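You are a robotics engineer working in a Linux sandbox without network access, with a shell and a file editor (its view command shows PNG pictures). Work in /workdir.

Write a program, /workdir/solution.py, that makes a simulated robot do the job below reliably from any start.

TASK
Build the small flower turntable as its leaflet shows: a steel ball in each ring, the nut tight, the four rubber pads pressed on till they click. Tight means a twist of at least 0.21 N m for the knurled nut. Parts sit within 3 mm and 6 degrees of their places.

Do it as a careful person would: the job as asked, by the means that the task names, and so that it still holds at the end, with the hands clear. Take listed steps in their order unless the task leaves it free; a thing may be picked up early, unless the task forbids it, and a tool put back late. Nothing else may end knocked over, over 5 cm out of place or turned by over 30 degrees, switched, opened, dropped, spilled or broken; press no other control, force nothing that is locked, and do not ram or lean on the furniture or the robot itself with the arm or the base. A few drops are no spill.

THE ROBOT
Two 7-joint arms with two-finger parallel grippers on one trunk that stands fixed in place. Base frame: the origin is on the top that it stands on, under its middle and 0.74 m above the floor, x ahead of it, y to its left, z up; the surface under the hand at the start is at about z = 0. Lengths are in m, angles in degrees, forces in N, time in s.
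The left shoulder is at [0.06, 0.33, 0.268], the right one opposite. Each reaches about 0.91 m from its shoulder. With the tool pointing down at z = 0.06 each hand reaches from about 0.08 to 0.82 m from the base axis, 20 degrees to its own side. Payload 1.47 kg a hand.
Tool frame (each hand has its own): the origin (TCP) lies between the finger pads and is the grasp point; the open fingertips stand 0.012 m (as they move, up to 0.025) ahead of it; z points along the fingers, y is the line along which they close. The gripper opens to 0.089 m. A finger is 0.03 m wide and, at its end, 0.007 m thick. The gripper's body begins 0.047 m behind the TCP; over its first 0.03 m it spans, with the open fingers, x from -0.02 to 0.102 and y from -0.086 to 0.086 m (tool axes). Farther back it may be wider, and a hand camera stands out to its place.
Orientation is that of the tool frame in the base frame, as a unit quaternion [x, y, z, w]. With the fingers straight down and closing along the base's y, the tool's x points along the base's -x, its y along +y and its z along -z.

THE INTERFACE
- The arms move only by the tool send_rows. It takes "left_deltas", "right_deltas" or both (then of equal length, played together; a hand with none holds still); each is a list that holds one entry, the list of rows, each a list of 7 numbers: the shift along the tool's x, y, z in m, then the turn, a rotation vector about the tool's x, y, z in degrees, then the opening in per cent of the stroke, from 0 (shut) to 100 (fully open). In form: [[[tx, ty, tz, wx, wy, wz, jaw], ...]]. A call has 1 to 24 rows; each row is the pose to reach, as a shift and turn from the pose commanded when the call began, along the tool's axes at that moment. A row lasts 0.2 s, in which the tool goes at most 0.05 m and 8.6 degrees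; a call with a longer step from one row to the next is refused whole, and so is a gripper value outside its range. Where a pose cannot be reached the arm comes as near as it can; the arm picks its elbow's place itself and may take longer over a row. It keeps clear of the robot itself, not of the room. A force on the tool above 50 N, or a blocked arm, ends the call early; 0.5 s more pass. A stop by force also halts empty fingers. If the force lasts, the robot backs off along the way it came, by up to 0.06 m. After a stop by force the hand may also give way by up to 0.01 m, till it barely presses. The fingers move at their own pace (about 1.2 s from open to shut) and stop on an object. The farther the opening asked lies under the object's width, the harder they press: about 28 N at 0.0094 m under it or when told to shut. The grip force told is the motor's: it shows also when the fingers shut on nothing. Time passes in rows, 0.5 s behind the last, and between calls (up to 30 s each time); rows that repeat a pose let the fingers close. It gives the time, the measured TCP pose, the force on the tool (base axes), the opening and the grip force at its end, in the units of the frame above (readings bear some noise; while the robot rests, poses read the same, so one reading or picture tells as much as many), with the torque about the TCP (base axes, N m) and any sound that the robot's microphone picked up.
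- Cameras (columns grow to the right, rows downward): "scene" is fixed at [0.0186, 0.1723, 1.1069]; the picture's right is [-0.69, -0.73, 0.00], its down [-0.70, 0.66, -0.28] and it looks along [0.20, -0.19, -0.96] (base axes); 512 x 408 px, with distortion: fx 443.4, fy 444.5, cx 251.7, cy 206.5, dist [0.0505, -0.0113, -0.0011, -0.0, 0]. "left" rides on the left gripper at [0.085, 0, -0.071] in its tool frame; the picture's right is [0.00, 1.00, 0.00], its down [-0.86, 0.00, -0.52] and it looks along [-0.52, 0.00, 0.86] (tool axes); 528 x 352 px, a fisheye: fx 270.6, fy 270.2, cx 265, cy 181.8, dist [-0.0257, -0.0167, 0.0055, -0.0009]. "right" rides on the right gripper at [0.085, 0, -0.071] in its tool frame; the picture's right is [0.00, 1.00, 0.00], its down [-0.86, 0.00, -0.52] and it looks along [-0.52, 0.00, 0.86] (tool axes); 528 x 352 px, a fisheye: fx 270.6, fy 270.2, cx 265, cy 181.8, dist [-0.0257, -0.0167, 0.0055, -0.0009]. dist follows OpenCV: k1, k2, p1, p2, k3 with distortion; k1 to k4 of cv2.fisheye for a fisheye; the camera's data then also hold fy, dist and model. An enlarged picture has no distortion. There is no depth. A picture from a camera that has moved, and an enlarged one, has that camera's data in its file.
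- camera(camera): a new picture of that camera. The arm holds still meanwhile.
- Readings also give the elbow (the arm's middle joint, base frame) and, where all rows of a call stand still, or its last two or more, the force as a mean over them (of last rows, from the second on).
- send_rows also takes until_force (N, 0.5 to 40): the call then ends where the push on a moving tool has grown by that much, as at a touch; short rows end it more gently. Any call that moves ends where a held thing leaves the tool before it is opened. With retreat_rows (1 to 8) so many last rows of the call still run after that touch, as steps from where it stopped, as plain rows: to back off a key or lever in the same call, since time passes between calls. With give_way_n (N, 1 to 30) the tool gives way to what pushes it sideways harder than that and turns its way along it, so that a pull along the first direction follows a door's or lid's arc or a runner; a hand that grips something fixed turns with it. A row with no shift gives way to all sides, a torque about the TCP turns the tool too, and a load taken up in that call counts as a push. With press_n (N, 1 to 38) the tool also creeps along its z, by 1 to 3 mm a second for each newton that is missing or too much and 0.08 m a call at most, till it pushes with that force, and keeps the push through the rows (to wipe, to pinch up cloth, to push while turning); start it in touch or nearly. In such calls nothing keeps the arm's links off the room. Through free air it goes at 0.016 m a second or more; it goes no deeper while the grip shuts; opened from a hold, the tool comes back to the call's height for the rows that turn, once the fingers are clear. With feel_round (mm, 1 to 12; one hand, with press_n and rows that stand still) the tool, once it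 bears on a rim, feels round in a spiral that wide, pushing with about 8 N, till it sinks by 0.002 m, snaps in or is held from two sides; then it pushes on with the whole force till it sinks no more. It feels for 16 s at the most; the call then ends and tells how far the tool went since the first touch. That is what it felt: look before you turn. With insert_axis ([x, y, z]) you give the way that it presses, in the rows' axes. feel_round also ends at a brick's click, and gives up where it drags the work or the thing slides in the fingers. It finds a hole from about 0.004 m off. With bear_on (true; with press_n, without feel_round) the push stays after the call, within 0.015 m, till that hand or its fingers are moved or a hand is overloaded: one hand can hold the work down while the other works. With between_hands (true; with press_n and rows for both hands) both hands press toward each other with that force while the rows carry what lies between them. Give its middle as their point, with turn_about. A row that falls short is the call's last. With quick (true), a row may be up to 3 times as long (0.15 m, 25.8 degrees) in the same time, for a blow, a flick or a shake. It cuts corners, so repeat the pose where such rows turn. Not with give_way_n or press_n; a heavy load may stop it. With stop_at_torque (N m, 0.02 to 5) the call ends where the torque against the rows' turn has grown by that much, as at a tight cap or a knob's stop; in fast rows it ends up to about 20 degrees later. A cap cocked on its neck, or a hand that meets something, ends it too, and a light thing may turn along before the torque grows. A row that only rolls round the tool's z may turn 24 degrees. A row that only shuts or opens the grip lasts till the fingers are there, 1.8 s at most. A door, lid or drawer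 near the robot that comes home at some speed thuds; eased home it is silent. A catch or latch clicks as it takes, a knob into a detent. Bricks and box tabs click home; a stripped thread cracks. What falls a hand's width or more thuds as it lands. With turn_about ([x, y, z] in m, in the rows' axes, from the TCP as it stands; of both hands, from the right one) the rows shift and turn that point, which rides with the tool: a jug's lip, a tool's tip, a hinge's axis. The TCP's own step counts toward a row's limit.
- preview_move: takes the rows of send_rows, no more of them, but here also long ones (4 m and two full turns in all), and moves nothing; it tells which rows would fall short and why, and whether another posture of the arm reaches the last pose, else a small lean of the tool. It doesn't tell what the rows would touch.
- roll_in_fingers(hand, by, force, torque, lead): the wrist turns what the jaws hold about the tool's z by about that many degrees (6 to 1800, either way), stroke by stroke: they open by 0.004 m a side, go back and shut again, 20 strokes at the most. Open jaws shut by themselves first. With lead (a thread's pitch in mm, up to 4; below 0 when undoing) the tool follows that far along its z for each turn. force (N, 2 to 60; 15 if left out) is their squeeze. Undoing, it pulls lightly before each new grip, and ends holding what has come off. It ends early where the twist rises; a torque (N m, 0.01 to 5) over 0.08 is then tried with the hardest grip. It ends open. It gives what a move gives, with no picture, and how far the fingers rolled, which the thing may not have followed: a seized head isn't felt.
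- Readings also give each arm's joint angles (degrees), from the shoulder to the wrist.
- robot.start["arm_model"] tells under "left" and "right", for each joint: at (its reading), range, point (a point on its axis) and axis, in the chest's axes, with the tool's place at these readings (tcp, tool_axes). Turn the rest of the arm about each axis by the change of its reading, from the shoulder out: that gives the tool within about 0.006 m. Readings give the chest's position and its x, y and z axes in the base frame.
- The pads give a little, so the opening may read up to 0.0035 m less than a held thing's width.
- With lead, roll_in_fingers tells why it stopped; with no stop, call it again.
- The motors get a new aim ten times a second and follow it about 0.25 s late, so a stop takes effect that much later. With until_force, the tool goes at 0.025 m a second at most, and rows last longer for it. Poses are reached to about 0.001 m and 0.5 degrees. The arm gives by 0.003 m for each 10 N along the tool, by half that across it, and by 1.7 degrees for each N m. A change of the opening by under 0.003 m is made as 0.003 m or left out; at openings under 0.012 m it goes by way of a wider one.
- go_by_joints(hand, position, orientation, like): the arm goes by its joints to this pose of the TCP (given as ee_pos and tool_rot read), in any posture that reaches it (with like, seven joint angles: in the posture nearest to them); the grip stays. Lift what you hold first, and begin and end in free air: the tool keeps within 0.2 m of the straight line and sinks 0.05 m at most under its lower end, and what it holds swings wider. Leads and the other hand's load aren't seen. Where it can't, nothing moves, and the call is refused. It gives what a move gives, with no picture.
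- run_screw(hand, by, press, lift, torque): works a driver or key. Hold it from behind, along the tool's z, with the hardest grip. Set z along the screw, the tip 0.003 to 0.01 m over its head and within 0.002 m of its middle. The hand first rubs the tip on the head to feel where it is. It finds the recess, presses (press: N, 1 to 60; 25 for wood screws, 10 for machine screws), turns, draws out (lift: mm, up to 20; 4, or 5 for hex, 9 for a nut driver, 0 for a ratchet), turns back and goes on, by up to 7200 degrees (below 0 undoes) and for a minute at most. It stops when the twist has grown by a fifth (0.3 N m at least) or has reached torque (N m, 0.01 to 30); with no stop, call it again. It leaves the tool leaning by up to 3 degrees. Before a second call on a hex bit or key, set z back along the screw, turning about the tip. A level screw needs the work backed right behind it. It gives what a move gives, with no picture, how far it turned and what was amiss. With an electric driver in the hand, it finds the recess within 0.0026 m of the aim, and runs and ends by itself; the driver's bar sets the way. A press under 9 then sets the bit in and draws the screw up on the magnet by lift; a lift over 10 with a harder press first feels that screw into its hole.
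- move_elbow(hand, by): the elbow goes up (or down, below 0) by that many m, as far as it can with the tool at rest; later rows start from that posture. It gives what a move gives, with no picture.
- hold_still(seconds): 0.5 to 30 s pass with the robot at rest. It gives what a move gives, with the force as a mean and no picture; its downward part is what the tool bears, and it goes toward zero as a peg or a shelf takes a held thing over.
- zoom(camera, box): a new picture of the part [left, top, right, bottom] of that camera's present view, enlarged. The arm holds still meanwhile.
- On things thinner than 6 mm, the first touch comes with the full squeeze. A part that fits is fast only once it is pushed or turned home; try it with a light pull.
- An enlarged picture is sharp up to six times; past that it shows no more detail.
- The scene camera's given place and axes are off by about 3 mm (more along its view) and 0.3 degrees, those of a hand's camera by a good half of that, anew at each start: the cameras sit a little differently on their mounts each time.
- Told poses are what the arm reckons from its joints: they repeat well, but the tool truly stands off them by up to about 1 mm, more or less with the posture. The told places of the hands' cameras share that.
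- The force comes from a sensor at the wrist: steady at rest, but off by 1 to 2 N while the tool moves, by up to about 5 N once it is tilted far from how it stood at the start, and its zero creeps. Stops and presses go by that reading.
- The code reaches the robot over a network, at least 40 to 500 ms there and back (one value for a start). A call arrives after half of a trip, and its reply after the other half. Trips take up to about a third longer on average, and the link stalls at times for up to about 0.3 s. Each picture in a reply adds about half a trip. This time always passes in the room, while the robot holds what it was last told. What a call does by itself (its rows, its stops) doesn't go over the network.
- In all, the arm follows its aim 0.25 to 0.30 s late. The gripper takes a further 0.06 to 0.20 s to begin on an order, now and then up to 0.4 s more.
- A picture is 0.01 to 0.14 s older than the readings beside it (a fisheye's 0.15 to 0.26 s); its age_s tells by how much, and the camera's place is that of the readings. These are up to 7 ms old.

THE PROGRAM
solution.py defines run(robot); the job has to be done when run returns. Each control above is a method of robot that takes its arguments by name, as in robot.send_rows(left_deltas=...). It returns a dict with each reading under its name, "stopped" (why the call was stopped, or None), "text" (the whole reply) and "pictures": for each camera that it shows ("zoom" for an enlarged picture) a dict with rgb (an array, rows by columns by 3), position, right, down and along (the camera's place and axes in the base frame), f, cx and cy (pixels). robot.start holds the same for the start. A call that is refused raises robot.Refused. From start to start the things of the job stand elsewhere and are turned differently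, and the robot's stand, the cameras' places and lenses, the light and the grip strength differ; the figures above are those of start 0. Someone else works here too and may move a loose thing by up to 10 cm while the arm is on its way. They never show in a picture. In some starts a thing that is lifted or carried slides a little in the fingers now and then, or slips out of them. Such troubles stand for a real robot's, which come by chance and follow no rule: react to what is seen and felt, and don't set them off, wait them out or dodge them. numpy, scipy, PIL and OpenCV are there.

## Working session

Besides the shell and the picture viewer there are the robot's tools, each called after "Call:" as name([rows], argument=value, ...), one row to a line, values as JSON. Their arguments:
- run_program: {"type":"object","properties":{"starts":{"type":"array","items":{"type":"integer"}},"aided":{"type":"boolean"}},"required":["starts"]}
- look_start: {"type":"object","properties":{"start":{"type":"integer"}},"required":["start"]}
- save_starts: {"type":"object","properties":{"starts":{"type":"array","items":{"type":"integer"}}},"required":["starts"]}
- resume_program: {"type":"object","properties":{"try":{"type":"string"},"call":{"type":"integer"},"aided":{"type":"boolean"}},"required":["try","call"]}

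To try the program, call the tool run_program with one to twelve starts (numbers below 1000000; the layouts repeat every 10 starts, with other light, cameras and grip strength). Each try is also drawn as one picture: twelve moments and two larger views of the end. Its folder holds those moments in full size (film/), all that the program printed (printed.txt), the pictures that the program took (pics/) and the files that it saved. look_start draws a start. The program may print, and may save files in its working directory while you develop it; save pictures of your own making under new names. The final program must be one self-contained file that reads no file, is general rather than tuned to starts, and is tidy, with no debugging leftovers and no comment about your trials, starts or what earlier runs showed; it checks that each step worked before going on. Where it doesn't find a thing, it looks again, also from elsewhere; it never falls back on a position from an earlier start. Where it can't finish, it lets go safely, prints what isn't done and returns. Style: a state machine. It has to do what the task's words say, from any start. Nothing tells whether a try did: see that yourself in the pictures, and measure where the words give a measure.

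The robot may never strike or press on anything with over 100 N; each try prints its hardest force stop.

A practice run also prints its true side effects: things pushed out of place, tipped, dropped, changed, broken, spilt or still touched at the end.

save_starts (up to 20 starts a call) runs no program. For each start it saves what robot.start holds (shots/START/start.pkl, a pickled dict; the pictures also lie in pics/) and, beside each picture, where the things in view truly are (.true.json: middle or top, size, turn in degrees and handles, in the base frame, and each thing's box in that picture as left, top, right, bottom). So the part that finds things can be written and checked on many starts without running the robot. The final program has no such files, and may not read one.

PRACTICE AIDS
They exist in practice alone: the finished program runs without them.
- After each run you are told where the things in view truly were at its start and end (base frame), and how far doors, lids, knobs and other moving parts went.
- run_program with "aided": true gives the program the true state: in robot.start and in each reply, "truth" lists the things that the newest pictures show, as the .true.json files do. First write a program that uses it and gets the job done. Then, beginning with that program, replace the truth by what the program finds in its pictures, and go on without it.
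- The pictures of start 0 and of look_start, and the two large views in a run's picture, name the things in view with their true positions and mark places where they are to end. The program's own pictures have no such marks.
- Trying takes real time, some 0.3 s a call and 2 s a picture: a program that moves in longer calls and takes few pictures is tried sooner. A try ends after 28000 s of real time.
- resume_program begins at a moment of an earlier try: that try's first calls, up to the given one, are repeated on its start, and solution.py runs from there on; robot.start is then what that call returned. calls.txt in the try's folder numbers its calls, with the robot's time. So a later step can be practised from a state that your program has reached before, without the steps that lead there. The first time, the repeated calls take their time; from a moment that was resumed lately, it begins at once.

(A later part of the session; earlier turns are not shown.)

```bash
cd /workdir; cat src/30_vision.py src/40_terrain.py
```

```text
# ---------------------------------------------------------------- pictures

def ramp(value, zero, one):
    return np.clip((value - zero) / (one - zero), 0, 1)


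def chroma(rgb):
    return np.log(rgb[..., ::2] + 4) - np.log(rgb[..., 1:2] + 4)


def colour_map(colour, rgb, table):
    """How well each pixel suits a colour, from 0 to 1; table is the table's chroma in that camera."""
    tint = chroma(rgb)
    warmth = tint[..., 0] - tint[..., 1]
    in_shade = np.clip(tint @ table / max(table @ table, 0.04), 1, 2)[..., None] * table
    like_table = ramp(norm(tint - in_shade) / max(norm(table), 0.2), 0.65, 0.35)
    if colour == "table":
        return like_table
    if colour == "brass":
        return ramp(warmth, 0.3, 0.7)
    if colour == "wood":
        return ramp(warmth, 0.0, 0.2)
    if colour == "black":
        light = rgb.mean(-1)
        around = cv2.medianBlur(light.astype(np.uint8), min(2 * (min(light.shape) // 3) + 1, 71))
        return ramp((light + 4) / (around + 4.0), 0.8, 0.55)
    return ramp(warmth, 0.55, 0.35) * (1 - like_table)


class Picture:
    """A hand camera's picture. Boxes (pose, low corner, high corner) in hides block its view."""

    def __init__(self, data, mount=Pose(ORIGIN), hides=(), table=None):
        self.rgb = data["rgb"].astype(np.float32)
        axes = np.array([data["right"], data["down"], data["along"]]).T
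        self.camera = Pose(vec(*data["position"]), Rotation.from_matrix(axes).as_matrix()) @ mount
        self.focus = vec(data["f"], data.get("fy", data["f"]))
        self.centre = vec(data["cx"], data["cy"])
        self.fisheye = data["dist"] if data.get("model") == "fisheye" else None
        self.size = vec(*self.rgb.shape[1::-1])
        self.hides = list(hides)
        self.table = table

    def project(self, points, camera=None):
        local = (camera or self.camera).inv() @ points
        flat = local[..., :2] / np.maximum(local[..., 2:], 1e-3)
        if self.fisheye is not None:
            off_axis = np.arctan(norm(flat))
            flat = unit(flat) * (off_axis * np.polyval([*self.fisheye[::-1], 1], off_axis ** 2))[..., None]
        return self.centre + self.focus * flat

    def pixels_per_metre(self, point):
        return self.focus[0] / norm(point - self.camera.p)

    def sees(self, points):
        pixels = self.project(points)
        seen = ((pixels > 3) & (pixels < self.size - 4)).all(-1)
        for pose, low, high in self.hides:
            eye = pose.inv() @ self.camera.p
            rays = pose.inv() @ points - eye + 1e-12
            a, b = (low - eye) / rays, (high - eye) / rays
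            enters, leaves = np.minimum(a, b).max(-1), np.maximum(a, b).min(-1)
            seen &= (enters > leaves) | (enters > 1) | (leaves < 0)
        return seen

    def sample(self, pixels, blur=0.0):
        rgb = cv2.GaussianBlur(self.rgb, (0, 0), blur) if blur > 0.5 else self.rgb
        return cv2.remap(rgb, pixels.astype(np.float32), None, cv2.INTER_LINEAR, borderMode=cv2.BORDER_REPLICATE)

    def top_view(self, xs, ys, z):
        """The level z as seen from above (x down the rows, y along them), and where it is seen."""
        points = np.stack(np.meshgrid(xs, ys, z, indexing="ij"), -1)[:, :, 0]
        shrink = (xs[1] - xs[0]) * self.pixels_per_metre(points.mean((0, 1)))
        return self.sample(self.project(points), 0.35 * shrink), self.sees(points)

    def find_edges(self, shape, pose, window):
        """Pairs the shape's edges with the picture's, looking up to window metres to each side."""
        points, along = shape.edges(pose.inv() @ self.camera.p)
        seen = self.sees(pose @ points)
        points, along = points[seen], along[seen]
        pixels = self.project(pose @ points)
        along = unit(self.project(pose @ (points + 1e-4 * along)) - pixels)
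        across = along[:, ::-1] * (1, -1)
        if not len(points):
            return points, pixels, across, np.zeros(0, bool)
        scale = self.pixels_per_metre(pose.p)
        window = max(1.5, window * scale)
        steps = np.arange(-int(2 * window) - 8, int(2 * window) + 9) / 2
        normal = pixels[:, None] + steps[:, None] * across[:, None]
        strips = [self.sample(normal + k * along[:, None]) for k in np.linspace(-1, 1, 5) * np.clip(0.0006 * scale, 1, 4)]
        slope = 2 * norm(gaussian_filter1d(np.mean(strips, 0), 1.6, axis=1, order=1))
        peak = (slope >= np.roll(slope, 1, 1)) & (slope > np.roll(slope, -1, 1)) & (abs(steps) <= window)
        best = np.argmax(peak * np.sqrt(slope) * np.exp(-(steps / window) ** 2), 1).clip(1, len(steps) - 2)
        before, top, after = (slope[np.arange(len(best)), best + k] for k in (-1, 0, 1))
        offset = steps[best] + np.clip(0.25 * (before - after) / np.minimum(before - 2 * top + after, -1e-6), -0.5, 0.5)
        return points, pixels + offset[:, None] * across, across, peak.any(1) & (top > self.faintest_edge)

    @cached_property
    def faintest_edge(self):
        smooth = cv2.GaussianBlur(self.rgb, (0, 0), 1.0)
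        return 1.0 + 3.0 * np.quantile(norm(np.diff(smooth[::4], axis=1)), 0.4)


@dataclass
class Fit:
    pose: Pose
    score: float                # the share of the shape's edges that the pictures bear out
    mount: Pose = None          # the correction of the camera's place, where that was fitted too


LEVEL = vec(0.01, 0.01, 0.0007, 0, 0, 10)       # how far a fit may shift (m) and turn (degrees) a thing
ANY_WAY = vec(0.01, 0.01, 0.005, 10, 10, 10)


def fit(shape, pose, pictures, freedom=LEVEL, window=0.002, mount_freedom=np.zeros(6)):
    """Moves the shape from pose till its edges lie on those of the pictures."""
    sigma = np.r_[freedom, mount_freedom]
    free = sigma > 0
    middle = shape.middle(pose)

    def unpack(x):
        v = np.zeros(12)
        v[free] = x * sigma[free]
        R = turn(*v[3:6])
        return Pose(middle + v[:3] + R @ (pose.p - middle), R @ pose.R), Pose(v[6:9], turn(*v[9:]))

    def pair_up(x, window):
        placed, mount = unpack(x)
        return [(picture, *picture.find_edges(shape, picture.camera @ mount.inv() @ picture.camera.inv() @ placed, window))
                for picture in pictures]

    def misses(x, pairs):
        placed, mount = unpack(x)
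        return np.concatenate([((picture.project(placed @ points, picture.camera @ mount) - pixels) * across).sum(1)[found]
                               for picture, points, pixels, across, found in pairs])

    def cost(x, pairs, tolerance):
        relative = misses(x, pairs) / tolerance
        weight = np.sqrt(60 * len(pictures) / max(len(relative), 60))
        return np.r_[weight * np.sign(relative) * np.sqrt(np.log1p(relative ** 2)), x]

    x = np.zeros(free.sum())
    scale = pictures[0].pixels_per_metre(middle)
    for width in np.geomspace(max(window, 0.0005), 0.0005, 5):
        x = least_squares(cost, x, args=(pair_up(x, width), max(0.4, width * scale / 4)), max_nfev=12).x
    pairs = pair_up(x, 0.0005)
    shown = sum(len(pair[1]) for pair in pairs)
    placed, mount = unpack(x)
    return Fit(placed, (abs(misses(x, pairs)) < max(0.9, 0.0004 * scale)).sum() / max(shown, 30), mount)


def edge_maps(rgb):
    """For eight directions across an edge: how clearly such an edge runs at or beside each pixel."""
    smooth = cv2.GaussianBlur(np.log(rgb + 12), (0, 0), 0.7)
    dx, dy = np.gradient(smooth, axis=(0, 1))
    slopes = [norm(dx * np.cos(a) + dy * np.sin(a)) for a in np.arange(8) * np.pi / 8]
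    floor = 0.02 + 2 * np.median(slopes[0])
    clear = [(slopes[k] - slopes[k - 4]).clip(0) / (slopes[k] + floor) for k in range(8)]
    return [cv2.GaussianBlur(c.astype(np.float32), (0, 0), 0.6) for c in clear]


def match(shape, poses, pictures, reach, cell, count=1):
    """Slides the shape, in each of the poses, by up to reach (in x, in y) over the pictures' top views.

    Returns the best count places as fits, scored by edges and colour.
    """
    centre = shape.middle(poses[0])
    level = centre[2] + abs(poses[0].R[2, 2]) * shape.height / 2
    slide = np.ceil(np.broadcast_to(reach, 2) / cell).astype(int)
    border = int((shape.radius + 1.3 * shape.height) / cell) + 2
    xs, ys = (centre[k] + cell * np.arange(-slide[k] - border, slide[k] + border + 1) for k in (0, 1))
    close_up = np.max(reach) < 0.04
    sums = np.zeros((len(poses), 2, 2, *(2 * slide + 1)), np.float32)
    for picture in pictures:
        rgb, seen = picture.top_view(xs, ys, level)
        seen = seen.astype(np.float32)
        maps = [m * seen for m in edge_maps(rgb) + [colour_map(shape.colour, rgb, picture.table).astype(np.float32)]]
        eye = picture.camera.p if close_up else centre + 2 * UP

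        def cells(points):
            return (eye + (points - eye) * (level - eye[2]) / (points[:, 2:] - eye[2]) - centre)[:, :2] / cell + border

        for pose, total in zip(poses, sums):
            points, along = shape.edges(pose.inv() @ eye)
            points, along = (column[::len(points) // 130 + 1] for column in (points, along))
            along = cells(pose @ (points + 1e-4 * along)) - cells(pose @ points)
            directions = np.round(bearing(along.T) / 22.5 + 4).astype(int) % 8
            for cue, spots, layers in ((0, points, directions), (1, shape.face, itertools.repeat(8))):
                for (i, j), layer in zip(np.round(cells(pose @ spots)).astype(int).clip(0, 2 * border), layers):
                    window = np.s_[i:i + 2 * slide[0] + 1, j:j + 2 * slide[1] + 1]
                    total[cue, 0] += maps[layer][window] / len(spots)
                    total[cue, 1] += seen[window] / len(spots)
    edge, colour = np.moveaxis(sums[:, :, 0] / np.maximum(sums[:, :, 1], 0.6), 1, 0)
    scores = edge * (1 - (0.3 if close_up else 0.75) * (1 - colour))
    which, score = scores.argmax(0), scores.max(0)
    fits = []
    for _ in range(count):
        i, j = np.unravel_index(score.argmax(), score.shape)
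        fits.append(Fit(poses[which[i, j]].shifted(vec(i - slide[0], j - slide[1], 0) * cell), float(score[i, j])))
        cv2.circle(score, (int(j), int(i)), 4 if close_up else int(1.5 * shape.radius / cell), 0, -1)
    return fits


# ---------------------------------------------------------------- the hand's bulk and what is in its way

CAMERA = Pose(vec(0.085, 0, -0.071), turn(y=-31.2) @ turn(z=90))
STROKE = 0.089
POSTS = [(0.0, 0.0, 0.065), (0.06, 0.33, 0.077), (0.06, -0.33, 0.077)]      # the robot's own: x, y, radius
SILL = 0.05         # how far something may stand out from a wall


def fingertip(gap):
    """How far the fingertips stand ahead of the TCP at this opening."""
    return np.sqrt(0.055 ** 2 - (0.0355 - (STROKE - gap) / 2) ** 2) - 0.0305


def finger_boxes(gap):
    """Boxes (low corner, high corner) round the fingers in the tool frame, the two ends first."""
    tip = fingertip(gap)
    steps = [(0.0075, tip - 0.012, tip), (0.014, tip - 0.03, tip - 0.012), (0.042, -0.047, tip - 0.03)]
    boxes = []
    for thickness, back, front in steps:
        boxes.append((vec(-0.015, gap / 2, back), vec(0.015, gap / 2 + thickness, front)))
        boxes.append((vec(-0.015, -gap / 2 - thickness, back), vec(0.015, -gap / 2, front)))
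    return boxes


def box_surface(low, high, pitch):
    grid = np.stack(np.meshgrid(*(np.linspace(a, b, int((b - a) / pitch) + 2) for a, b in zip(low, high))), -1)
    return grid[(np.isclose(grid, low) | np.isclose(grid, high)).any(-1)]


@lru_cache(maxsize=None)
def hand_points(gap):
    """Points on the fingers and points on the rest of the hand and wrist, in the tool frame."""
    body = [((-0.02, -0.07, -0.077), (0.02, 0.07, -0.047), 0.008),
            ((0.02, -0.03, -0.1), (0.102, 0.03, -0.047), 0.008),
            ((-0.04, -0.06, -0.16), (0.04, 0.06, -0.077), 0.02),
            ((-0.05, -0.05, -0.33), (0.05, 0.05, -0.16), 0.03)]
    return (np.concatenate([box_surface(*box, 0.006) for box in finger_boxes(gap)]),
            np.concatenate([box_surface(*box) for box in body]))


def lowest_finger(pose, gap):
    return (pose @ np.concatenate([corners(*box) for box in finger_boxes(gap)[:2]]))[:, 2].min()


@dataclass
class Room:
    heights: np.ndarray = 0.0
    walls: tuple = (-0.8, 0.8)      # the y of the right and of the left one

    def leeway(self, points, *shoulders):
        """How far the points keep from the robot's posts, from these shoulders on them and from the side walls."""
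        gaps = [norm(points[:, :2] - (x, y)) - radius for x, y, radius in POSTS]
        gaps += [norm((points - shoulder)[:, :2]) - 0.12 * ramp(points[:, 2], -0.1, 0.22) for shoulder in shoulders]
        return np.concatenate(gaps + [points[:, 1] - self.walls[0] - SILL, self.walls[1] - SILL - points[:, 1]]).min()


class Terrain:
    """The heights of whatever stands on the table, on a grid."""
    CELL = 0.002
    XS, YS = np.arange(-0.2, 0.9, CELL), np.arange(-0.8, 0.8, CELL)

    def __init__(self, things, room=Room()):
        self.room = room
        heights = np.zeros((len(self.XS), len(self.YS)), np.float32)
        pieces = [thing.pose @ piece for thing in things for piece in thing.shape.pieces]
        pieces += [ring_points(0.065, 0.02, 32) + (x, y, 0) for x, y, _ in POSTS]
        for piece in sorted(pieces, key=lambda points: points[:, 2].max()):
            hull = cv2.convexHull(np.stack(self.cells(piece)[::-1], -1).astype(np.int32))
            cv2.fillConvexPoly(heights, hull, float(piece[:, 2].max()))
        self.widened = {0: np.maximum(heights, np.float32(room.heights))}

    def cells(self, points):
        return tuple(np.round((points[..., k] - axis[0]) / self.CELL).astype(int).clip(0, len(axis) - 1)
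                     for k, axis in enumerate((self.XS, self.YS)))

    def heights(self, margin=0):
        """The grid with everything widened by margin."""
        if margin not in self.widened:
            size = 2 * round(margin / self.CELL) + 1
            self.widened[margin] = cv2.dilate(self.widened[0], cv2.getStructuringElement(cv2.MORPH_ELLIPSE, (size, size)))
        return self.widened[margin]

    def under(self, points, margin=0):
        return self.heights(margin)[self.cells(points)]

    def clearance(self, points, margin=0):
        return (points[:, 2] - self.under(points, margin)).min()

    def crowding(self, pose, gap, shoulder, give=0.0):
        """A price for the lack of room round the hand; the fingertips may reach give into what is under them."""
        fingers, body = (pose @ points for points in hand_points(round(gap, 3)))
        leeway = self.room.leeway(np.r_[fingers, body] + UP * 0.05, shoulder)
        for margin, price in ((0.002, np.inf), (0.004, 12), (0.008, 4), (0.014, 2), (0.024, 1)):
            if leeway < 2 * margin or self.clearance(fingers, margin) < -give or self.clearance(body, margin) < margin / 2:
                return price
        return 0


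def table_chroma(pictures):
    views = [picture.top_view(np.arange(0.12, 0.5, 0.005), np.arange(-0.42, 0.42, 0.005), 0.0) for picture in pictures]
    return np.median(np.concatenate([chroma(rgb[seen]) for rgb, seen in views]), 0)


def map_room(pictures, things):
    """Where the table ends, a wall is taken to stand; ahead it leans back as steeply as the leaflet does."""
    table = Terrain(things).heights(0.02) > 0
    for picture in pictures:
        rgb, seen = picture.top_view(Terrain.XS, Terrain.YS, 0.0)
        table |= seen & (colour_map("table", cv2.blur(rgb, (3, 3)), picture.table) > 0.5)
    table = cv2.morphologyEx(table.astype(np.uint8), cv2.MORPH_OPEN, np.ones((5, 5), np.uint8))
    table = cv2.morphologyEx(table, cv2.MORPH_CLOSE, np.ones((25, 25), np.uint8))
    beyond = np.logical_or.accumulate((table == 0) & (Terrain.XS[:, None] > 0.2))
    heights = (1.6 * Terrain.CELL * np.cumsum(beyond, 0)).clip(0, 0.3)
    beside = beyond[np.searchsorted(Terrain.XS, 0.3)] & (abs(Terrain.YS) > 0.42)
    heights[:, beside] = 0.04
    edges = Terrain.YS[beside]
    return Room(heights, (edges[edges < 0].max(initial=-0.8), edges[edges > 0].min(initial=0.8)))
```

```bash
cd /workdir; cat src/50_arm.py
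```

```text
# ---------------------------------------------------------------- one arm

class Dropped(Trouble):
    """The held part has left the fingers."""


class Joints:
    """The arm's own model, to keep clear of joint limits and to keep the elbow off a wall at its side."""
    SWIVEL = -25.0      # the first joint's angle less the third's: with this the elbow leans inwards

    def __init__(self, start, side):
        model = start["arm_model"][side]
        self.rest, self.axes = vec(*model["at"]), unit(vec(*model["axis"]))
        self.points = vec(*model["point"]) + start["chest position"]
        self.tool = Pose(vec(*model["tcp"]) + start["chest position"],
                         Rotation.from_matrix(vec(*model["tool_axes"]).T).as_matrix())
        self.limits = vec(*model["range"]) + np.outer((8, 8, 8, 2, 8, 8, 6), (1, -1))
        self.sense = 1 if side == "right" else -1
        self.elbow_room = 0.45

    def azimuth(self, point):
        return bearing(point - self.points[0])

    def spin(self, pose):
        """The wrist's roll at this pose, from -180 to 180."""
        return wrap(self.azimuth(pose.p) - pose.yaw - 180)

    def chain(self, angles):
        """The tool's pose, a point on each joint's axis, and those axes."""
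        moved, points, axes = Pose(ORIGIN), [], []
        for point, axis, angle in zip(self.points, self.axes, angles - self.rest):
            points.append(moved @ point)
            axes.append(moved.R @ axis)
            R = turn(*axis * angle)
            moved = moved @ Pose(point - R @ point, R)
        return moved @ self.tool, vec(*points), vec(*axes)

    def outreach(self, angles):
        """How far from the robot's middle the elbow's housing stands out to the arm's own side."""
        _, points, axes = self.chain(angles)
        upper_arm, elbow = -self.sense * points[2:4, 1]
        return max(upper_arm + 0.05, elbow + 0.095 * abs(axes[3, 1]) + 0.045 * norm(axes[3, ::2]))

    def solve(self, pose, seed=None, swivel=SWIVEL):
        """The joint angles next to seed, or else with that swivel; None if out of reach."""
        half = self.sense * self.azimuth(pose.p) / 2
        q = vec(half + swivel / 2, 0, half - swivel / 2, 125, 0, 55, self.sense * self.spin(pose)) if seed is None else seed
        for _ in range(40):
            tool, points, axes = self.chain(q)
            error = np.r_[pose.p - tool.p, 0.3 * cv2.Rodrigues(pose.R @ tool.R.T)[0].ravel()]
            if norm(error) < 3e-4:
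                within = (q > self.limits[:, 0]).all() and (q < self.limits[:, 1]).all()
                return q if within and abs(q[5]) > 8 and q[3] > 25 else None
            jacobian = np.c_[np.cross(axes, tool.p - points), 0.3 * axes].T
            if seed is None:
                jacobian[:, [0, 2]] = jacobian[:, [0, 2]].mean(1, keepdims=True)
            step = jacobian.T @ np.linalg.solve(jacobian @ jacobian.T + 1e-4 * np.eye(6), error)
            q = q + np.degrees(step * min(1, 0.3 / abs(step).max()))
        return None

    def allows(self, angles, slack=0.0):
        return angles is not None and self.outreach(angles) < self.elbow_room + slack


def blend(a, b, share):
    return Pose(a.p + (b.p - a.p) * share, turn(*turn_vector(b.R @ a.R.T) * share) @ a.R)


def between(a, b, stride, degrees=7.5):
    """Poses in even steps from a (left out) to b."""
    count = int(max(norm(b.p - a.p) / stride, norm(turn_vector(b.R @ a.R.T)) / degrees)) + 1
    return [blend(a, b, (i + 1) / count) for i in range(count)]


class Arm:
    def __init__(self, robot, side):
        self.robot, self.side = robot, side
        self.joints = Joints(robot.start, side)
        self.other_shoulder = self.joints.points[0] * (1, -1, 1)
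        self.lens = Picture(robot.start["pictures"][side])
        self.mount = Pose(ORIGIN)       # how the camera truly sits, relative to its told place
        self.table = None               # the table's chroma as this camera shows it
        self.opening = STROKE
        self.load = None                # the held part: a Thing, its pose in the tool frame
        self.load_width = 0.0
        self.heard = ""
        self.read(robot.start)

    def read(self, reply, meant=None):
        """Takes in a reply. As the joints stick and slip, the aim is kept as a mean over several moves."""
        self.pose = Pose(vec(*reply[f"{self.side}_ee_pos"]), Rotation.from_quat(reply[f"{self.side}_tool_rot"]).as_matrix())
        self.gap = reply[f"{self.side}_finger_gap"]
        self.angles = vec(*reply[f"{self.side}_joint angles"])
        self.stopped = reply["stopped"] or ""
        self.heard += str(reply.get("heard") or "")
        if meant is None or self.stopped or norm(meant.p - self.pose.p) > 0.002:
            self.aim, self.doubt = self.pose, 1.0
        else:
            self.doubt += 0.05 + (norm(meant.p - self.aim.p) / 0.1) ** 2
            self.doubt /= self.doubt + 1
            self.aim = blend(meant, self.pose, self.doubt)
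        if self.load and ("left the tool" in self.stopped or self.gap < self.load_width - 0.006):
            name, self.load = self.load.shape.name, None
            raise Dropped(f"the {name} slipped out of the fingers")

    def call(self, control, **arguments):
        try:
            return getattr(self.robot, control)(**arguments)
        except self.robot.Refused as refusal:
            raise Trouble(f"{control} was refused: {refusal}") from refusal

    def send(self, poses, **options):
        jaw = float(np.clip(100 * self.opening / STROKE, 0, 100))
        steps = [self.aim.inv() @ pose for pose in poses]
        rows = [[*step.p.tolist(), *turn_vector(step.R).tolist(), jaw] for step in steps]
        self.read(self.call("send_rows", **{f"{self.side}_deltas": [rows]}, **options), poses[-1])

    def follow(self, path):
        for first in range(0, len(path), 24):
            rows = path[first:first + 24]
            self.send(rows)
            if self.stopped or norm(self.pose.p - rows[-1].p) > 0.008:
                raise Trouble(f"the {self.side} arm didn't get through: {self.stopped or 'out of reach'}")

    def move(self, pose, stride=0.02):
        self.follow(between(self.aim, pose, stride))

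    def settle(self, pose):
        """Goes to a pose near by and takes out what is left of the error."""
        for _ in range(3):
            if norm(self.aim.p - pose.p) < 0.00025 and norm(turn_vector(pose.R @ self.aim.R.T)) < 0.3:
                return
            self.move(pose, 0.015)

    def lower(self, z, force=3.0):
        """Sinks towards the height z; tells whether the hand met something."""
        stride = max(0.002, (self.pose.p[2] - z) / 20)
        self.send(between(self.aim, self.aim.at_height(z), stride), until_force=force)
        return bool(self.stopped)

    def rise(self, by):
        self.send(between(self.aim, self.aim.shifted(UP * by), 0.012))

    def set_fingers(self, opening):
        self.opening = opening
        self.send([self.aim])

    def jump(self, pose, swivel=Joints.SWIVEL):
        """Goes by joints; for free air only."""
        angles = self.joints.solve(pose, swivel=swivel)
        if angles is None:
            raise Trouble(f"the {self.side} arm has no posture for a pose")
        self.read(self.call("go_by_joints", hand=self.side, position=pose.p.tolist(),
                            orientation=Rotation.from_matrix(pose.R).as_quat().tolist(), like=angles.tolist()))
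        if self.stopped:
            raise Trouble(f"the {self.side} arm didn't get through: {self.stopped}")

    @property
    def swivel(self):
        return self.angles[0] - self.angles[2]

    def tuck(self, z):
        """Rises to z and swings the elbow in, having first drawn it away from the side as far as that needs."""
        def outreach(pose):
            ends = self.joints.solve(pose, swivel=self.swivel), self.joints.solve(pose)
            if any(end is None for end in ends):
                return np.inf
            return max(self.joints.elbow_room, *map(self.joints.outreach, np.linspace(*ends, 8)))

        raised = self.pose.at_height(max(z, self.pose.p[2]))
        pose = min((raised.shifted(vec(0, self.joints.sense * y, 0)) for y in np.arange(0, 0.2, 0.02)), key=outreach)
        if self.joints.allows(self.angles, -0.02) or outreach(pose) == np.inf:
            return self.move(raised, 0.04)
        self.jump(pose, self.swivel)
        self.jump(pose)

    def travel(self, goal, terrain):
        """Goes to a pose in free air, over whatever lies between; what is held is carried low."""
        if not self.load and abs(self.swivel - Joints.SWIVEL) > 20 and self.joints.solve(self.pose) is not None:
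            self.jump(self.pose)
        bulk = np.concatenate(hand_points(round(max(self.gap, self.opening), 3)))
        if self.load:
            bulk = np.r_[bulk, self.load.shape.points(self.load.pose), self.load.pose @ self.load.shape.face]
        slack = max(0.012, self.joints.outreach(self.angles) + 0.002 - self.joints.elbow_room)
        leeway = min(0.003, *(terrain.room.leeway(end @ bulk, self.other_shoulder) - 0.004 for end in (self.pose, goal)))
        for extra, arc, lean_pace in itertools.product((0, 0.06, 0.14), (0, 1), (1, 4, 0.25)):
            path = self.lifted(self.ground_track(goal, arc, lean_pace), bulk, terrain, extra)
            angles = self.angles
            if all(self.joints.allows(angles := self.joints.solve(pose, angles), slack)
                   and terrain.room.leeway(pose @ bulk, self.other_shoulder) > leeway for pose in path[1::2] + path[-1:]):
                return self.follow(self.paced(path))
        raise Trouble(f"the {self.side} arm finds no way")

    def ground_track(self, goal, arc, lean_pace):
        """Poses up to the goal, on a line or an arc about the shoulder, the wrist rolling within its range."""
        ends = (self.pose, goal)
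        shoulder = self.joints.points[0]
        azimuths = [self.joints.azimuth(end.p) for end in ends]
        spins = [self.joints.spin(end) for end in ends]
        if abs(self.angles[6]) > 120 and spins[0] * self.joints.sense * self.angles[6] < 0:
            spins[0] -= 360 * np.sign(spins[0])
        leans = [turn_vector(turn(z=-end.yaw) @ end.R @ FINGERS_DOWN) for end in ends]
        count = int(max(norm(goal.p - self.pose.p) / 0.01, abs(spins[1] - spins[0]) / 4, norm(leans[1] - leans[0]) / 2)) + 2
        track = []
        for s in np.linspace(0, 1, count):
            def mix(a, b, share=s):
                return a + (b - a) * share
            p = mix(self.pose.p, goal.p)
            if arc:
                p[:2] = (shoulder + polar(mix(*(norm((end.p - shoulder)[:2]) for end in ends)), mix(*azimuths)))[:2]
            share = s ** lean_pace if lean_pace >= 1 else 1 - (1 - s) ** (1 / lean_pace)
            yaw = self.joints.azimuth(p) - 180 - mix(*spins)
            track.append(Pose(p, turn(z=yaw) @ turn(*mix(*leans, share)) @ FINGERS_DOWN))
        return track

    def lifted(self, track, bulk, terrain, extra):
        """The track raised over the terrain, with an upright stretch at each end."""
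        headroom, least = (0.012, 0.03) if self.load else (0.025, 0.085)
        needed = vec(*[pose.p[2] - min(terrain.clearance(pose @ bulk, 0.01) - headroom, (pose @ bulk)[:, 2].min() - least)
                       for pose in track]) + extra
        along = np.cumsum([0] + [norm((b.p - a.p)[:2]) + 0.002 for a, b in zip(track, track[1:])])
        needed[[0, -1]] = np.maximum(needed[[0, -1]], (track[0].p[2], track[-1].p[2]))
        heights = (needed - 0.8 * (abs(along[:, None] - along) - 0.015).clip(0)).max(1)
        heights = np.minimum(np.maximum.accumulate(heights), np.maximum.accumulate(heights[::-1])[::-1])
        raised = [pose.at_height(z) for pose, z in zip(track, heights)]
        return [track[0]] + between(track[0], raised[0], 0.01) + raised + between(raised[-1], track[-1], 0.01)

    def paced(self, path):
        """Thins a dense path out to rows that are short near its ends and longer between them."""
        stride = 0.028 if self.load else 0.045
        rows = [path[0]]
        for pose, following in zip(path[1:], path[2:]):
            limit = min(stride, 0.012 + 0.4 * min(norm(pose.p - path[0].p), norm(pose.p - path[-1].p)))
            if norm(following.p - rows[-1].p) > limit or norm(turn_vector(following.R @ rows[-1].R.T)) > 7.4:
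                rows += between(rows[-1], pose, stride)
        return rows[1:] + between(rows[-1], path[-1], stride)

    def picture(self, data):
        hides = [(self.pose, low - 0.001, high + 0.001) for low, high in finger_boxes(self.gap)]
        hides.append((self.pose, vec(-0.04, -0.08, -0.16), vec(0.022, 0.08, -0.047)))
        return Picture(data, self.mount, hides, self.table)

    def overview(self):
        return self.picture(self.call("camera", camera=self.side)["pictures"][self.side])

    def look(self, point, radius):
        """An enlarged picture of what lies within radius of the point."""
        pixels = self.lens.project(point + ring_points(radius, count=16), self.pose @ CAMERA)
        low, high = pixels.min(0).clip(0, self.lens.size), pixels.max(0).clip(0, self.lens.size)
        half = int(np.clip((high - low).max() / 2, 44, 150))
        u, v = ((low + high) / 2).clip(half, self.lens.size - half).astype(int).tolist()
        return self.picture(self.call("zoom", camera=self.side, box=[u - half, v - half, u + half, v + half])["pictures"]["zoom"])
```

```bash
cd /workdir; sed -n 1,400p src/60_job.py
```

```text
# ---------------------------------------------------------------- telling parts in pictures

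FLAT = vec(0.01, 0.01, 0.0002, 0, 0, 10)
GOOD_FIT = 0.55
BALL_GLINT = 0.28


def variants(shape, pose, span=None, step=3.0):
    """The pose turned about its own axis through span degrees, or through the shape's whole period."""
    if not shape.period:
        return [pose]
    span = min(span or shape.period, shape.period)
    return [Pose(pose.p, pose.R @ turn(z=angle)) for angle in np.arange(-span / 2, span / 2 + 0.1, step)]


def resting_ways(shape, place):
    """Groups of poses in which the shape may have come to rest at the place."""
    ways = [variants(shape, Pose(place), step=5.0)]
    if shape in (BUSH, PAD):
        ways.append([shape.resting(place, turn(z=angle) @ turn(y=90)) for angle in range(0, 180, 12)])
    return ways


def locate(shape, pose, picture, reach, span=None, freedom=LEVEL):
    """Finds the shape within reach of pose."""
    cell = 0.002 if shape.radius > 0.02 else 0.0007
    best = Fit(pose, 0.0)
    for rough in match(shape, variants(shape, pose, span), [picture], reach, cell, 3) + [best]:
        found = fit(shape, rough.pose, [picture], freedom, max(0.002, 1.5 * cell))
        if found.score > best.score and (shape is not BALL or glint(picture, found.pose) > BALL_GLINT):
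            best = found
        if best.score > 0.7:
            break
    return best


def identify(shape, pose, picture, reach):
    """Locates a loose thing; a large one may lean, and a pad may have either end up or ahead."""
    found = locate(shape, pose, picture, reach, 24)
    if shape is PAD:
        flipped = Pose(2 * shape.middle(found.pose) - found.pose.p, found.pose.R @ turn(y=180))
        other = fit(shape, flipped, [picture], window=0.001)
        found = other if other.score > found.score + 0.03 else found
    elif shape.radius > 0.02 and found.score < 0.8:
        other = fit(shape, found.pose, [picture], ANY_WAY, 0.008)
        found = other if other.score > found.score + 0.1 else found
    if found.pose.tilt < 3:
        found.pose.R = turn(z=found.pose.yaw)
    if not leaning(found.pose):
        found.pose.p[2] += shape.middle(pose)[2] - shape.middle(found.pose)[2]
    return found


def leaning(pose):
    return 3 < pose.tilt < 45


def glint(picture, pose):
    """How far small bright spots stand out within the outline of a ball at this pose: a polished ball mirrors the lamps."""
    middle = BALL.middle(pose)
    steps = 0.0005 * np.arange(-20, 21)
    grid = np.stack(np.meshgrid(steps, steps, 0.0), -1)[:, :, 0]
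    pixels = picture.project(middle + grid @ swing(UP, unit(picture.camera.p - middle)).T)
    light = np.log(picture.sample(pixels, 0.0003 * picture.pixels_per_metre(middle)).mean(-1) + 8)
    spots = cv2.morphologyEx(light, cv2.MORPH_TOPHAT, cv2.getStructuringElement(cv2.MORPH_ELLIPSE, (13, 13)))
    return np.quantile(spots[norm(grid) < 0.005], 0.97)


def sits_at(shape, pose, picture):
    """Whether the part is seen at this pose; the nut may stand higher on its thread."""
    if shape is BALL:
        return glint(picture, pose) > BALL_GLINT
    for lift in np.arange(0, 0.013 if shape is NUT else 0.001, 0.003):
        found = fit(shape, pose.shifted(UP * lift), [picture], vec(0.001, 0.001, 0.0005, 0, 0, 2), 0.0015)
        if found.score > 0.5 and norm(found.pose.p - pose.p - UP * lift) < 0.003:
            return True
    return False


# ---------------------------------------------------------------- the job

@dataclass(eq=False)
class Thing:
    shape: Shape
    pose: Pose
    holder: "Thing" = None                          # the block, for a ball in one of its pockets
    tried: list = field(default_factory=list)       # tool axes of the grips tried on it so far


@dataclass
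class Handling:
    count: int
    width: float        # between the fingers
    play: float         # how much wider the fingers open round it
    tip: float          # the fingertips' height over its foot
    rim: float          # its foot's height where it meets the spindle, bush, ring or peg
    seat: float         # its foot's height when it is home


PARTS = {
    BUSH: Handling(1, 0.018, 0.014, 0.012, SPINDLE_TOP, BASE_TOP),
    CAGE: Handling(1, 0.034, 0.008, 0.0064, 0.049, BASE_TOP),
    BALL: Handling(8, 0.016, 0.012, 0.0036, 0.029, BASE_TOP),
    DISC: Handling(1, 0.036, 0.016, 0.002, 0.049, 0.036),
    WASHER: Handling(1, 0.028, 0.012, 0.001, SPINDLE_TOP, 0.049),
    NUT: Handling(1, 0.030, 0.012, 0.001, SPINDLE_TOP, 0.057),
    PAD: Handling(4, 0.024, 0.012, 0.008, PEG_TOP, DISC_TOP),
}


@dataclass
class Sliding:
    holds: np.ndarray   # where the fingertips may take the thing
    width: float        # between the fingers there
    play: float
    needs: list         # the points of it that the hands have to get at
    space: float        # how far these should be from posts and walls
    limit: float        # how far it may be slid in all


SLIDING = {
    BASE: Sliding(vec((0, 0, 0.051)), 0.008, 0.036, [ORIGIN], 0.16, 0.12),
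    CAGE: Sliding(RINGS + UP * 0.002, 0.024, 0.010, [ORIGIN], 0.11, 0.12),
    DISC: Sliding(PEGS + UP * 0.014, 0.008, 0.020, [ORIGIN], 0.11, 0.12),
    TRAY: Sliding(vec((0, -0.07, 0.002), (0, 0.07, 0.002)), 0.080, 0.009, POCKETS, 0.05, 0.04),
}
PIN_TIP = Shape("pin", "plain", 0.004, 0.0, solids=[([(0.004, -0.005), (0.004, -0.0011), (0.0029, 0)], ORIGIN)])
THREAD_START = 0.064
THREAD_PITCH_MM = 1.25
TIGHTENING_TORQUE = 0.3
SQUEEZE = 0.0105
HOVER = 0.06
MOST_TRIES = 8


class State(Enum):
    SURVEY = auto()
    CALIBRATE = auto()
    INSPECT = auto()
    SEARCH = auto()
    APPROACH = auto()
    PICK = auto()
    SLIDE = auto()
    MOUNT = auto()
    TIGHTEN = auto()
    PRESS = auto()
    SET_DOWN = auto()
    RECOVER = auto()
    FINISHED = auto()


class Job:
    def __init__(self, robot):
        self.arms = [Arm(robot, "right"), Arm(robot, "left")]
        self.arm = None                             # the one at work; the other is parked
        self.room = Room()
        self.base = None
        self.levels = {}                            # the table's height there, as each arm reckons it
        self.turns = {CAGE: 0.0, DISC: 0.0}
        self.loose = []
        self.mounted = {shape: set() for shape in PARTS}
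        self.nut_tight = False
        self.clicked = set()                        # the pegs whose pads are pressed home
        self.kind = BUSH                            # the kind of part being worked on
        self.part, self.grip = None, None
        self.last_seen = None
        self.slid = dict.fromkeys(SLIDING, 0.0)
        self.tries, self.best = 0, 0

    # ---- what is known

    @property
    def centre(self):
        return self.base.pose.p

    def seat(self, shape, index=0):
        offset = ORIGIN
        if shape is BALL:
            offset = turn(z=self.turns[CAGE]) @ RINGS[index]
        if shape is PAD:
            offset = turn(z=self.turns[DISC]) @ PEGS[index]
        return Pose(self.centre + offset + UP * PARTS[shape].seat, turn(z=self.turns.get(shape, 0)))

    def top(self):
        """The shape by which the turntable is known from above, and its pose."""
        return (DISC_FACE, self.seat(DISC)) if self.mounted[DISC] else (BASE, self.base.pose)

    def terrain(self, without=None):
        stack = [Thing(shape, self.seat(shape, index)) for shape in PARTS for index in self.mounted[shape]]
        things = [self.base] + stack * (without is not self.base) + self.loose
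        return Terrain([thing for thing in things if not without or without not in (thing, thing.holder)], self.room)

    def relocate(self, thing, pose):
        change = pose @ thing.pose.inv()
        for other in self.loose + [self.base]:
            if thing in (other, other.holder):
                other.pose = change @ other.pose

    def forget(self, thing):
        self.loose = [other for other in self.loose if thing not in (other, other.holder)]
        self.last_seen = thing.pose.p

    def add(self, shape, pose):
        thing = Thing(shape, pose)
        self.loose.append(thing)
        if shape is TRAY and len(self.mounted[BALL]) < len(RINGS):
            self.loose += [Thing(BALL, pose @ Pose(pocket), thing) for pocket in POCKETS]

    def space(self, thing, shift=ORIGIN):
        """By how much the thing has more room for the arms than it needs."""
        how = SLIDING[thing.shape]
        return self.room.leeway(thing.pose.at_height(0.22) @ how.needs + shift, *(arm.other_shoulder for arm in self.arms)) - how.space

    def may_slide(self, thing):
        return thing.shape in SLIDING and self.space(thing) < 0 and self.slid[thing.shape] < SLIDING[thing.shape].limit - 0.01

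    def undone(self):
        left = [f"{shape.name} ({how.count - len(self.mounted[shape])} to go)"
                for shape, how in PARTS.items() if len(self.mounted[shape]) < how.count]
        return left + ["tightening the nut"] * (not self.nut_tight) + ["pressing the pads home"] * (len(self.clicked) < len(PEGS))

    # ---- getting about

    def park(self, arm):
        sense = arm.joints.sense
        goal = Pose(vec(0.30, -0.33 * sense, 0.52), tool_axes(-90 * sense))
        if arm.pose.p[2] < 0.34:
            arm.travel(Pose(vec(0.33, -0.22 * sense, 0.40), goal.R), self.terrain())
        arm.jump(goal)

    def take(self, arm):
        if self.arm not in (None, arm):
            self.park(self.arm)
        self.arm = arm

    def go(self, pose):
        self.arm.travel(pose, self.terrain())

    def cheapest(self, options, opening, terrain, give=0.0, also=HOVER):
        """Of options (price, arm, pose, ...), the cheapest that has room and is in reach, also so much higher."""
        def total(price, arm, pose, *_):
            spin = arm.joints.spin(pose)
            return (price + terrain.crowding(pose, opening, arm.other_shoulder, give) + 2 * ramp(abs(spin), 140, 170)
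                    + abs(spin - arm.joints.spin(arm.pose)) / 200)

        for price, arm, pose, *rest in sorted(((total(*option), *option[1:]) for option in options), key=lambda o: o[0]):
            if price < np.inf and all(arm.joints.allows(arm.joints.solve(pose.shifted(UP * z))) for z in (0, also)):
                return arm, pose, *rest
        raise Trouble("there is no room or reach for the hand")

    def detour(self, arm, point):
        """A price for using this arm at this point."""
        return 3 * (arm is not self.arm) + 60 * max(0.0, arm.joints.sense * point[1] - 0.06)

    def hover(self, point, arms, lean=0.0, anchor=ORIGIN, also=0.0):
        """Brings the anchor, a point in the tool frame, to the point, with any of the arms and any yaw."""
        turned = [tool_axes(yaw, lean) for yaw in range(0, 360, 15)]
        options = [(self.detour(arm, point), arm, Pose(point - R @ anchor, R)) for arm in arms for R in turned]
        arm, pose = self.cheapest(options, STROKE, self.terrain(), also=also)
        self.take(arm)
        self.go(pose)

    # ---- looking for things

    def sweep(self, shape, near, levels):
        """Looks for the shape from above, first round near and then all over the table."""
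        grid = [vec(x, y, 0) for x in (0.17, 0.37, 0.55) for y in np.arange(-0.5, 0.51, 0.2)]
        for spot in [vec(*near[:2], 0)] + sorted(grid, key=lambda spot: norm(spot - near)):
            try:
                self.hover(spot + UP * 0.42, self.arms, -14, CAMERA.p)
            except Trouble:
                continue
            self.arm.set_fingers(STROKE)
            pose = self.pick_out(shape, spot, levels)
            if pose:
                return pose
        raise Trouble(f"the {shape.name} is nowhere to be seen")

    def pick_out(self, shape, spot, levels):
        picture = self.arm.look(spot, 0.15 + shape.radius)
        terrain = self.terrain()
        small = shape.radius < 0.02
        guesses = []
        for level in levels:
            for poses in resting_ways(shape, spot + UP * level):
                for guess in match(shape, poses, [picture], 0.15, 0.0012 if small else 0.003, 25 if small else 2):
                    middle = shape.middle(guess.pose)
                    if not small or abs(terrain.under(middle) - level) < 0.004 and terrain.under(middle, 0.004) < level + 0.008:
                        guesses.append(guess)
        for guess in sorted(guesses, key=lambda guess: -guess.score)[:4]:
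            if guess.score > 0.2:
                close = self.arm.look(shape.middle(guess.pose), shape.radius + 0.02)
                found = identify(shape, guess.pose, close, 0.006)
                if found.score > GOOD_FIT + 0.1:
                    return found.pose
        return None

    def find_turntable(self):
        shape, pose = self.top()
        self.centre[:2] = self.sweep(shape, self.centre, [pose.p[2]]).p[:2]
        raise Trouble("the turntable has been moved")

    def look_at(self, thing):
        """Corrects a thing's place by a close picture, or forgets the thing if it has gone."""
        shape, pose = self.top() if thing is self.base else (thing.shape, thing.pose)
        picture = self.arm.look(shape.middle(pose), shape.radius + 0.018)
        found = identify(shape, pose, picture, 0.014)
        if found.score < (0.45 if thing is self.base else GOOD_FIT):
            if thing is self.base:
                self.find_turntable()
            print(f"The {shape.name} isn't where it was; looking for it.")
            self.forget(thing)
            self.tries += 1
            return False
        self.relocate(thing, Pose(thing.pose.p + found.pose.p - pose.p) if thing is self.base else found.pose)
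        for ball in [other for other in self.loose if other.holder is thing]:
            if picture.sees(BALL.points(ball.pose)).all() and not sits_at(BALL, ball.pose, picture):
                self.loose.remove(ball)
        return True

    def line_up(self, thing, grip):
        """Goes over a grip and looks at the thing. Returns the corrected grip, or None if much has changed."""
        before = thing.pose
        thing.tried.append(grip.R)
        self.go(grip.shifted(UP * HOVER))
        if not self.look_at(thing.holder or thing) or thing not in self.loose + [self.base]:
            return None
        change = thing.pose @ before.inv()
        if norm(change @ grip.p - grip.p) > 0.008 or norm(turn_vector(change.R)) > 6:
            thing.tried.pop()
            return None
        return change @ grip

    # ---- states

    def survey(self):
        """Looks over the table from high up and maps the parts and the room."""
        self.take(None)
        for arm in sorted(self.arms, key=lambda arm: arm.joints.outreach(arm.angles), reverse=self.tries % 2):
            arm.set_fingers(STROKE)
            arm.tuck(0.42)
            self.park(arm)
        pictures = []
        for arm in self.arms:
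            own = []
            for y, lean in ((0.0, -12), (0.17, -10), (0.32, -8)):
                R = tool_axes(-90 * arm.joints.sense, lean)
                arm.jump(Pose(vec(0.32 + 0.02 * (self.tries % 3), -y * arm.joints.sense, 0.44) - R @ CAMERA.p, R))
                own.append(arm.overview())
            arm.table = table_chroma(own)
            for picture in own:
                picture.table = arm.table
            pictures += own
            self.park(arm)

        def candidates(shape, z=0.0, cell=0.003, count=1):
            poses = variants(shape, Pose(vec(0.33, 0, z)), step=5.0)
            return [found.pose for found in match(shape, poses, pictures, (0.29, 0.58), cell, count) if found.score > 0.2]

        turntable = candidates(DISC_FACE, PARTS[DISC].seat) if self.mounted[DISC] else candidates(BASE)
        if not turntable:
            raise Trouble("the base isn't in sight")
        self.base, self.loose = Thing(BASE, Pose(vec(*turntable[0].p[:2], 0))), []
        for shape in (CAGE, DISC, TRAY):
            for pose in candidates(shape) if not self.mounted.get(shape) else ():
                self.add(shape, pose)
        self.room = map_room(pictures, self.loose + [self.base])
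        for arm, wall in zip(self.arms, self.room.walls):
            arm.joints.elbow_room = max(0.45, abs(wall) - 0.035)
        for shape in (NUT, BUSH, PAD, WASHER):
            terrain = self.terrain()
            clear = [pose for pose in candidates(shape, 0.0, 0.0015, 40) if terrain.under(pose.p, 0.012) < 0.005]
            for pose in clear[:PARTS[shape].count - len(self.mounted[shape])]:
                self.add(shape, pose)
        return State.CALIBRATE

    def calibrate(self):
        """Finds how a hand's camera truly sits: feels the base's height, then sees it from three sides."""
        if self.may_slide(self.base):
            self.part = self.base
            return State.SLIDE
        arm = next((arm for arm in self.arms[::-1] if arm not in self.levels), None)
        if arm is None:
            return State.INSPECT

        def sight(radius):
            arm.call("hold_still", seconds=0.5)
            picture = arm.look(self.centre + UP * BASE_TOP, radius)
            found = locate(BASE, self.base.pose, picture, 0.02, freedom=ANY_WAY)
            if found.score < GOOD_FIT:
                self.find_turntable()
            return picture, found.pose.p

        self.hover(self.centre + UP * 0.17, [arm], also=-0.13)
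        first, self.centre[:] = sight(0.11)
        feel = Pose(vec(*self.centre[:2], BASE_TOP + fingertip(0.04)), tool_axes(arm.pose.yaw))
        arm.opening = 0.04
        arm.move(feel.shifted(UP * 0.06))
        if not arm.lower(feel.p[2] - 0.005) or abs(arm.pose.p[2] - feel.p[2]) > 0.004:
            raise Trouble("the base's top wasn't felt at its height")
```

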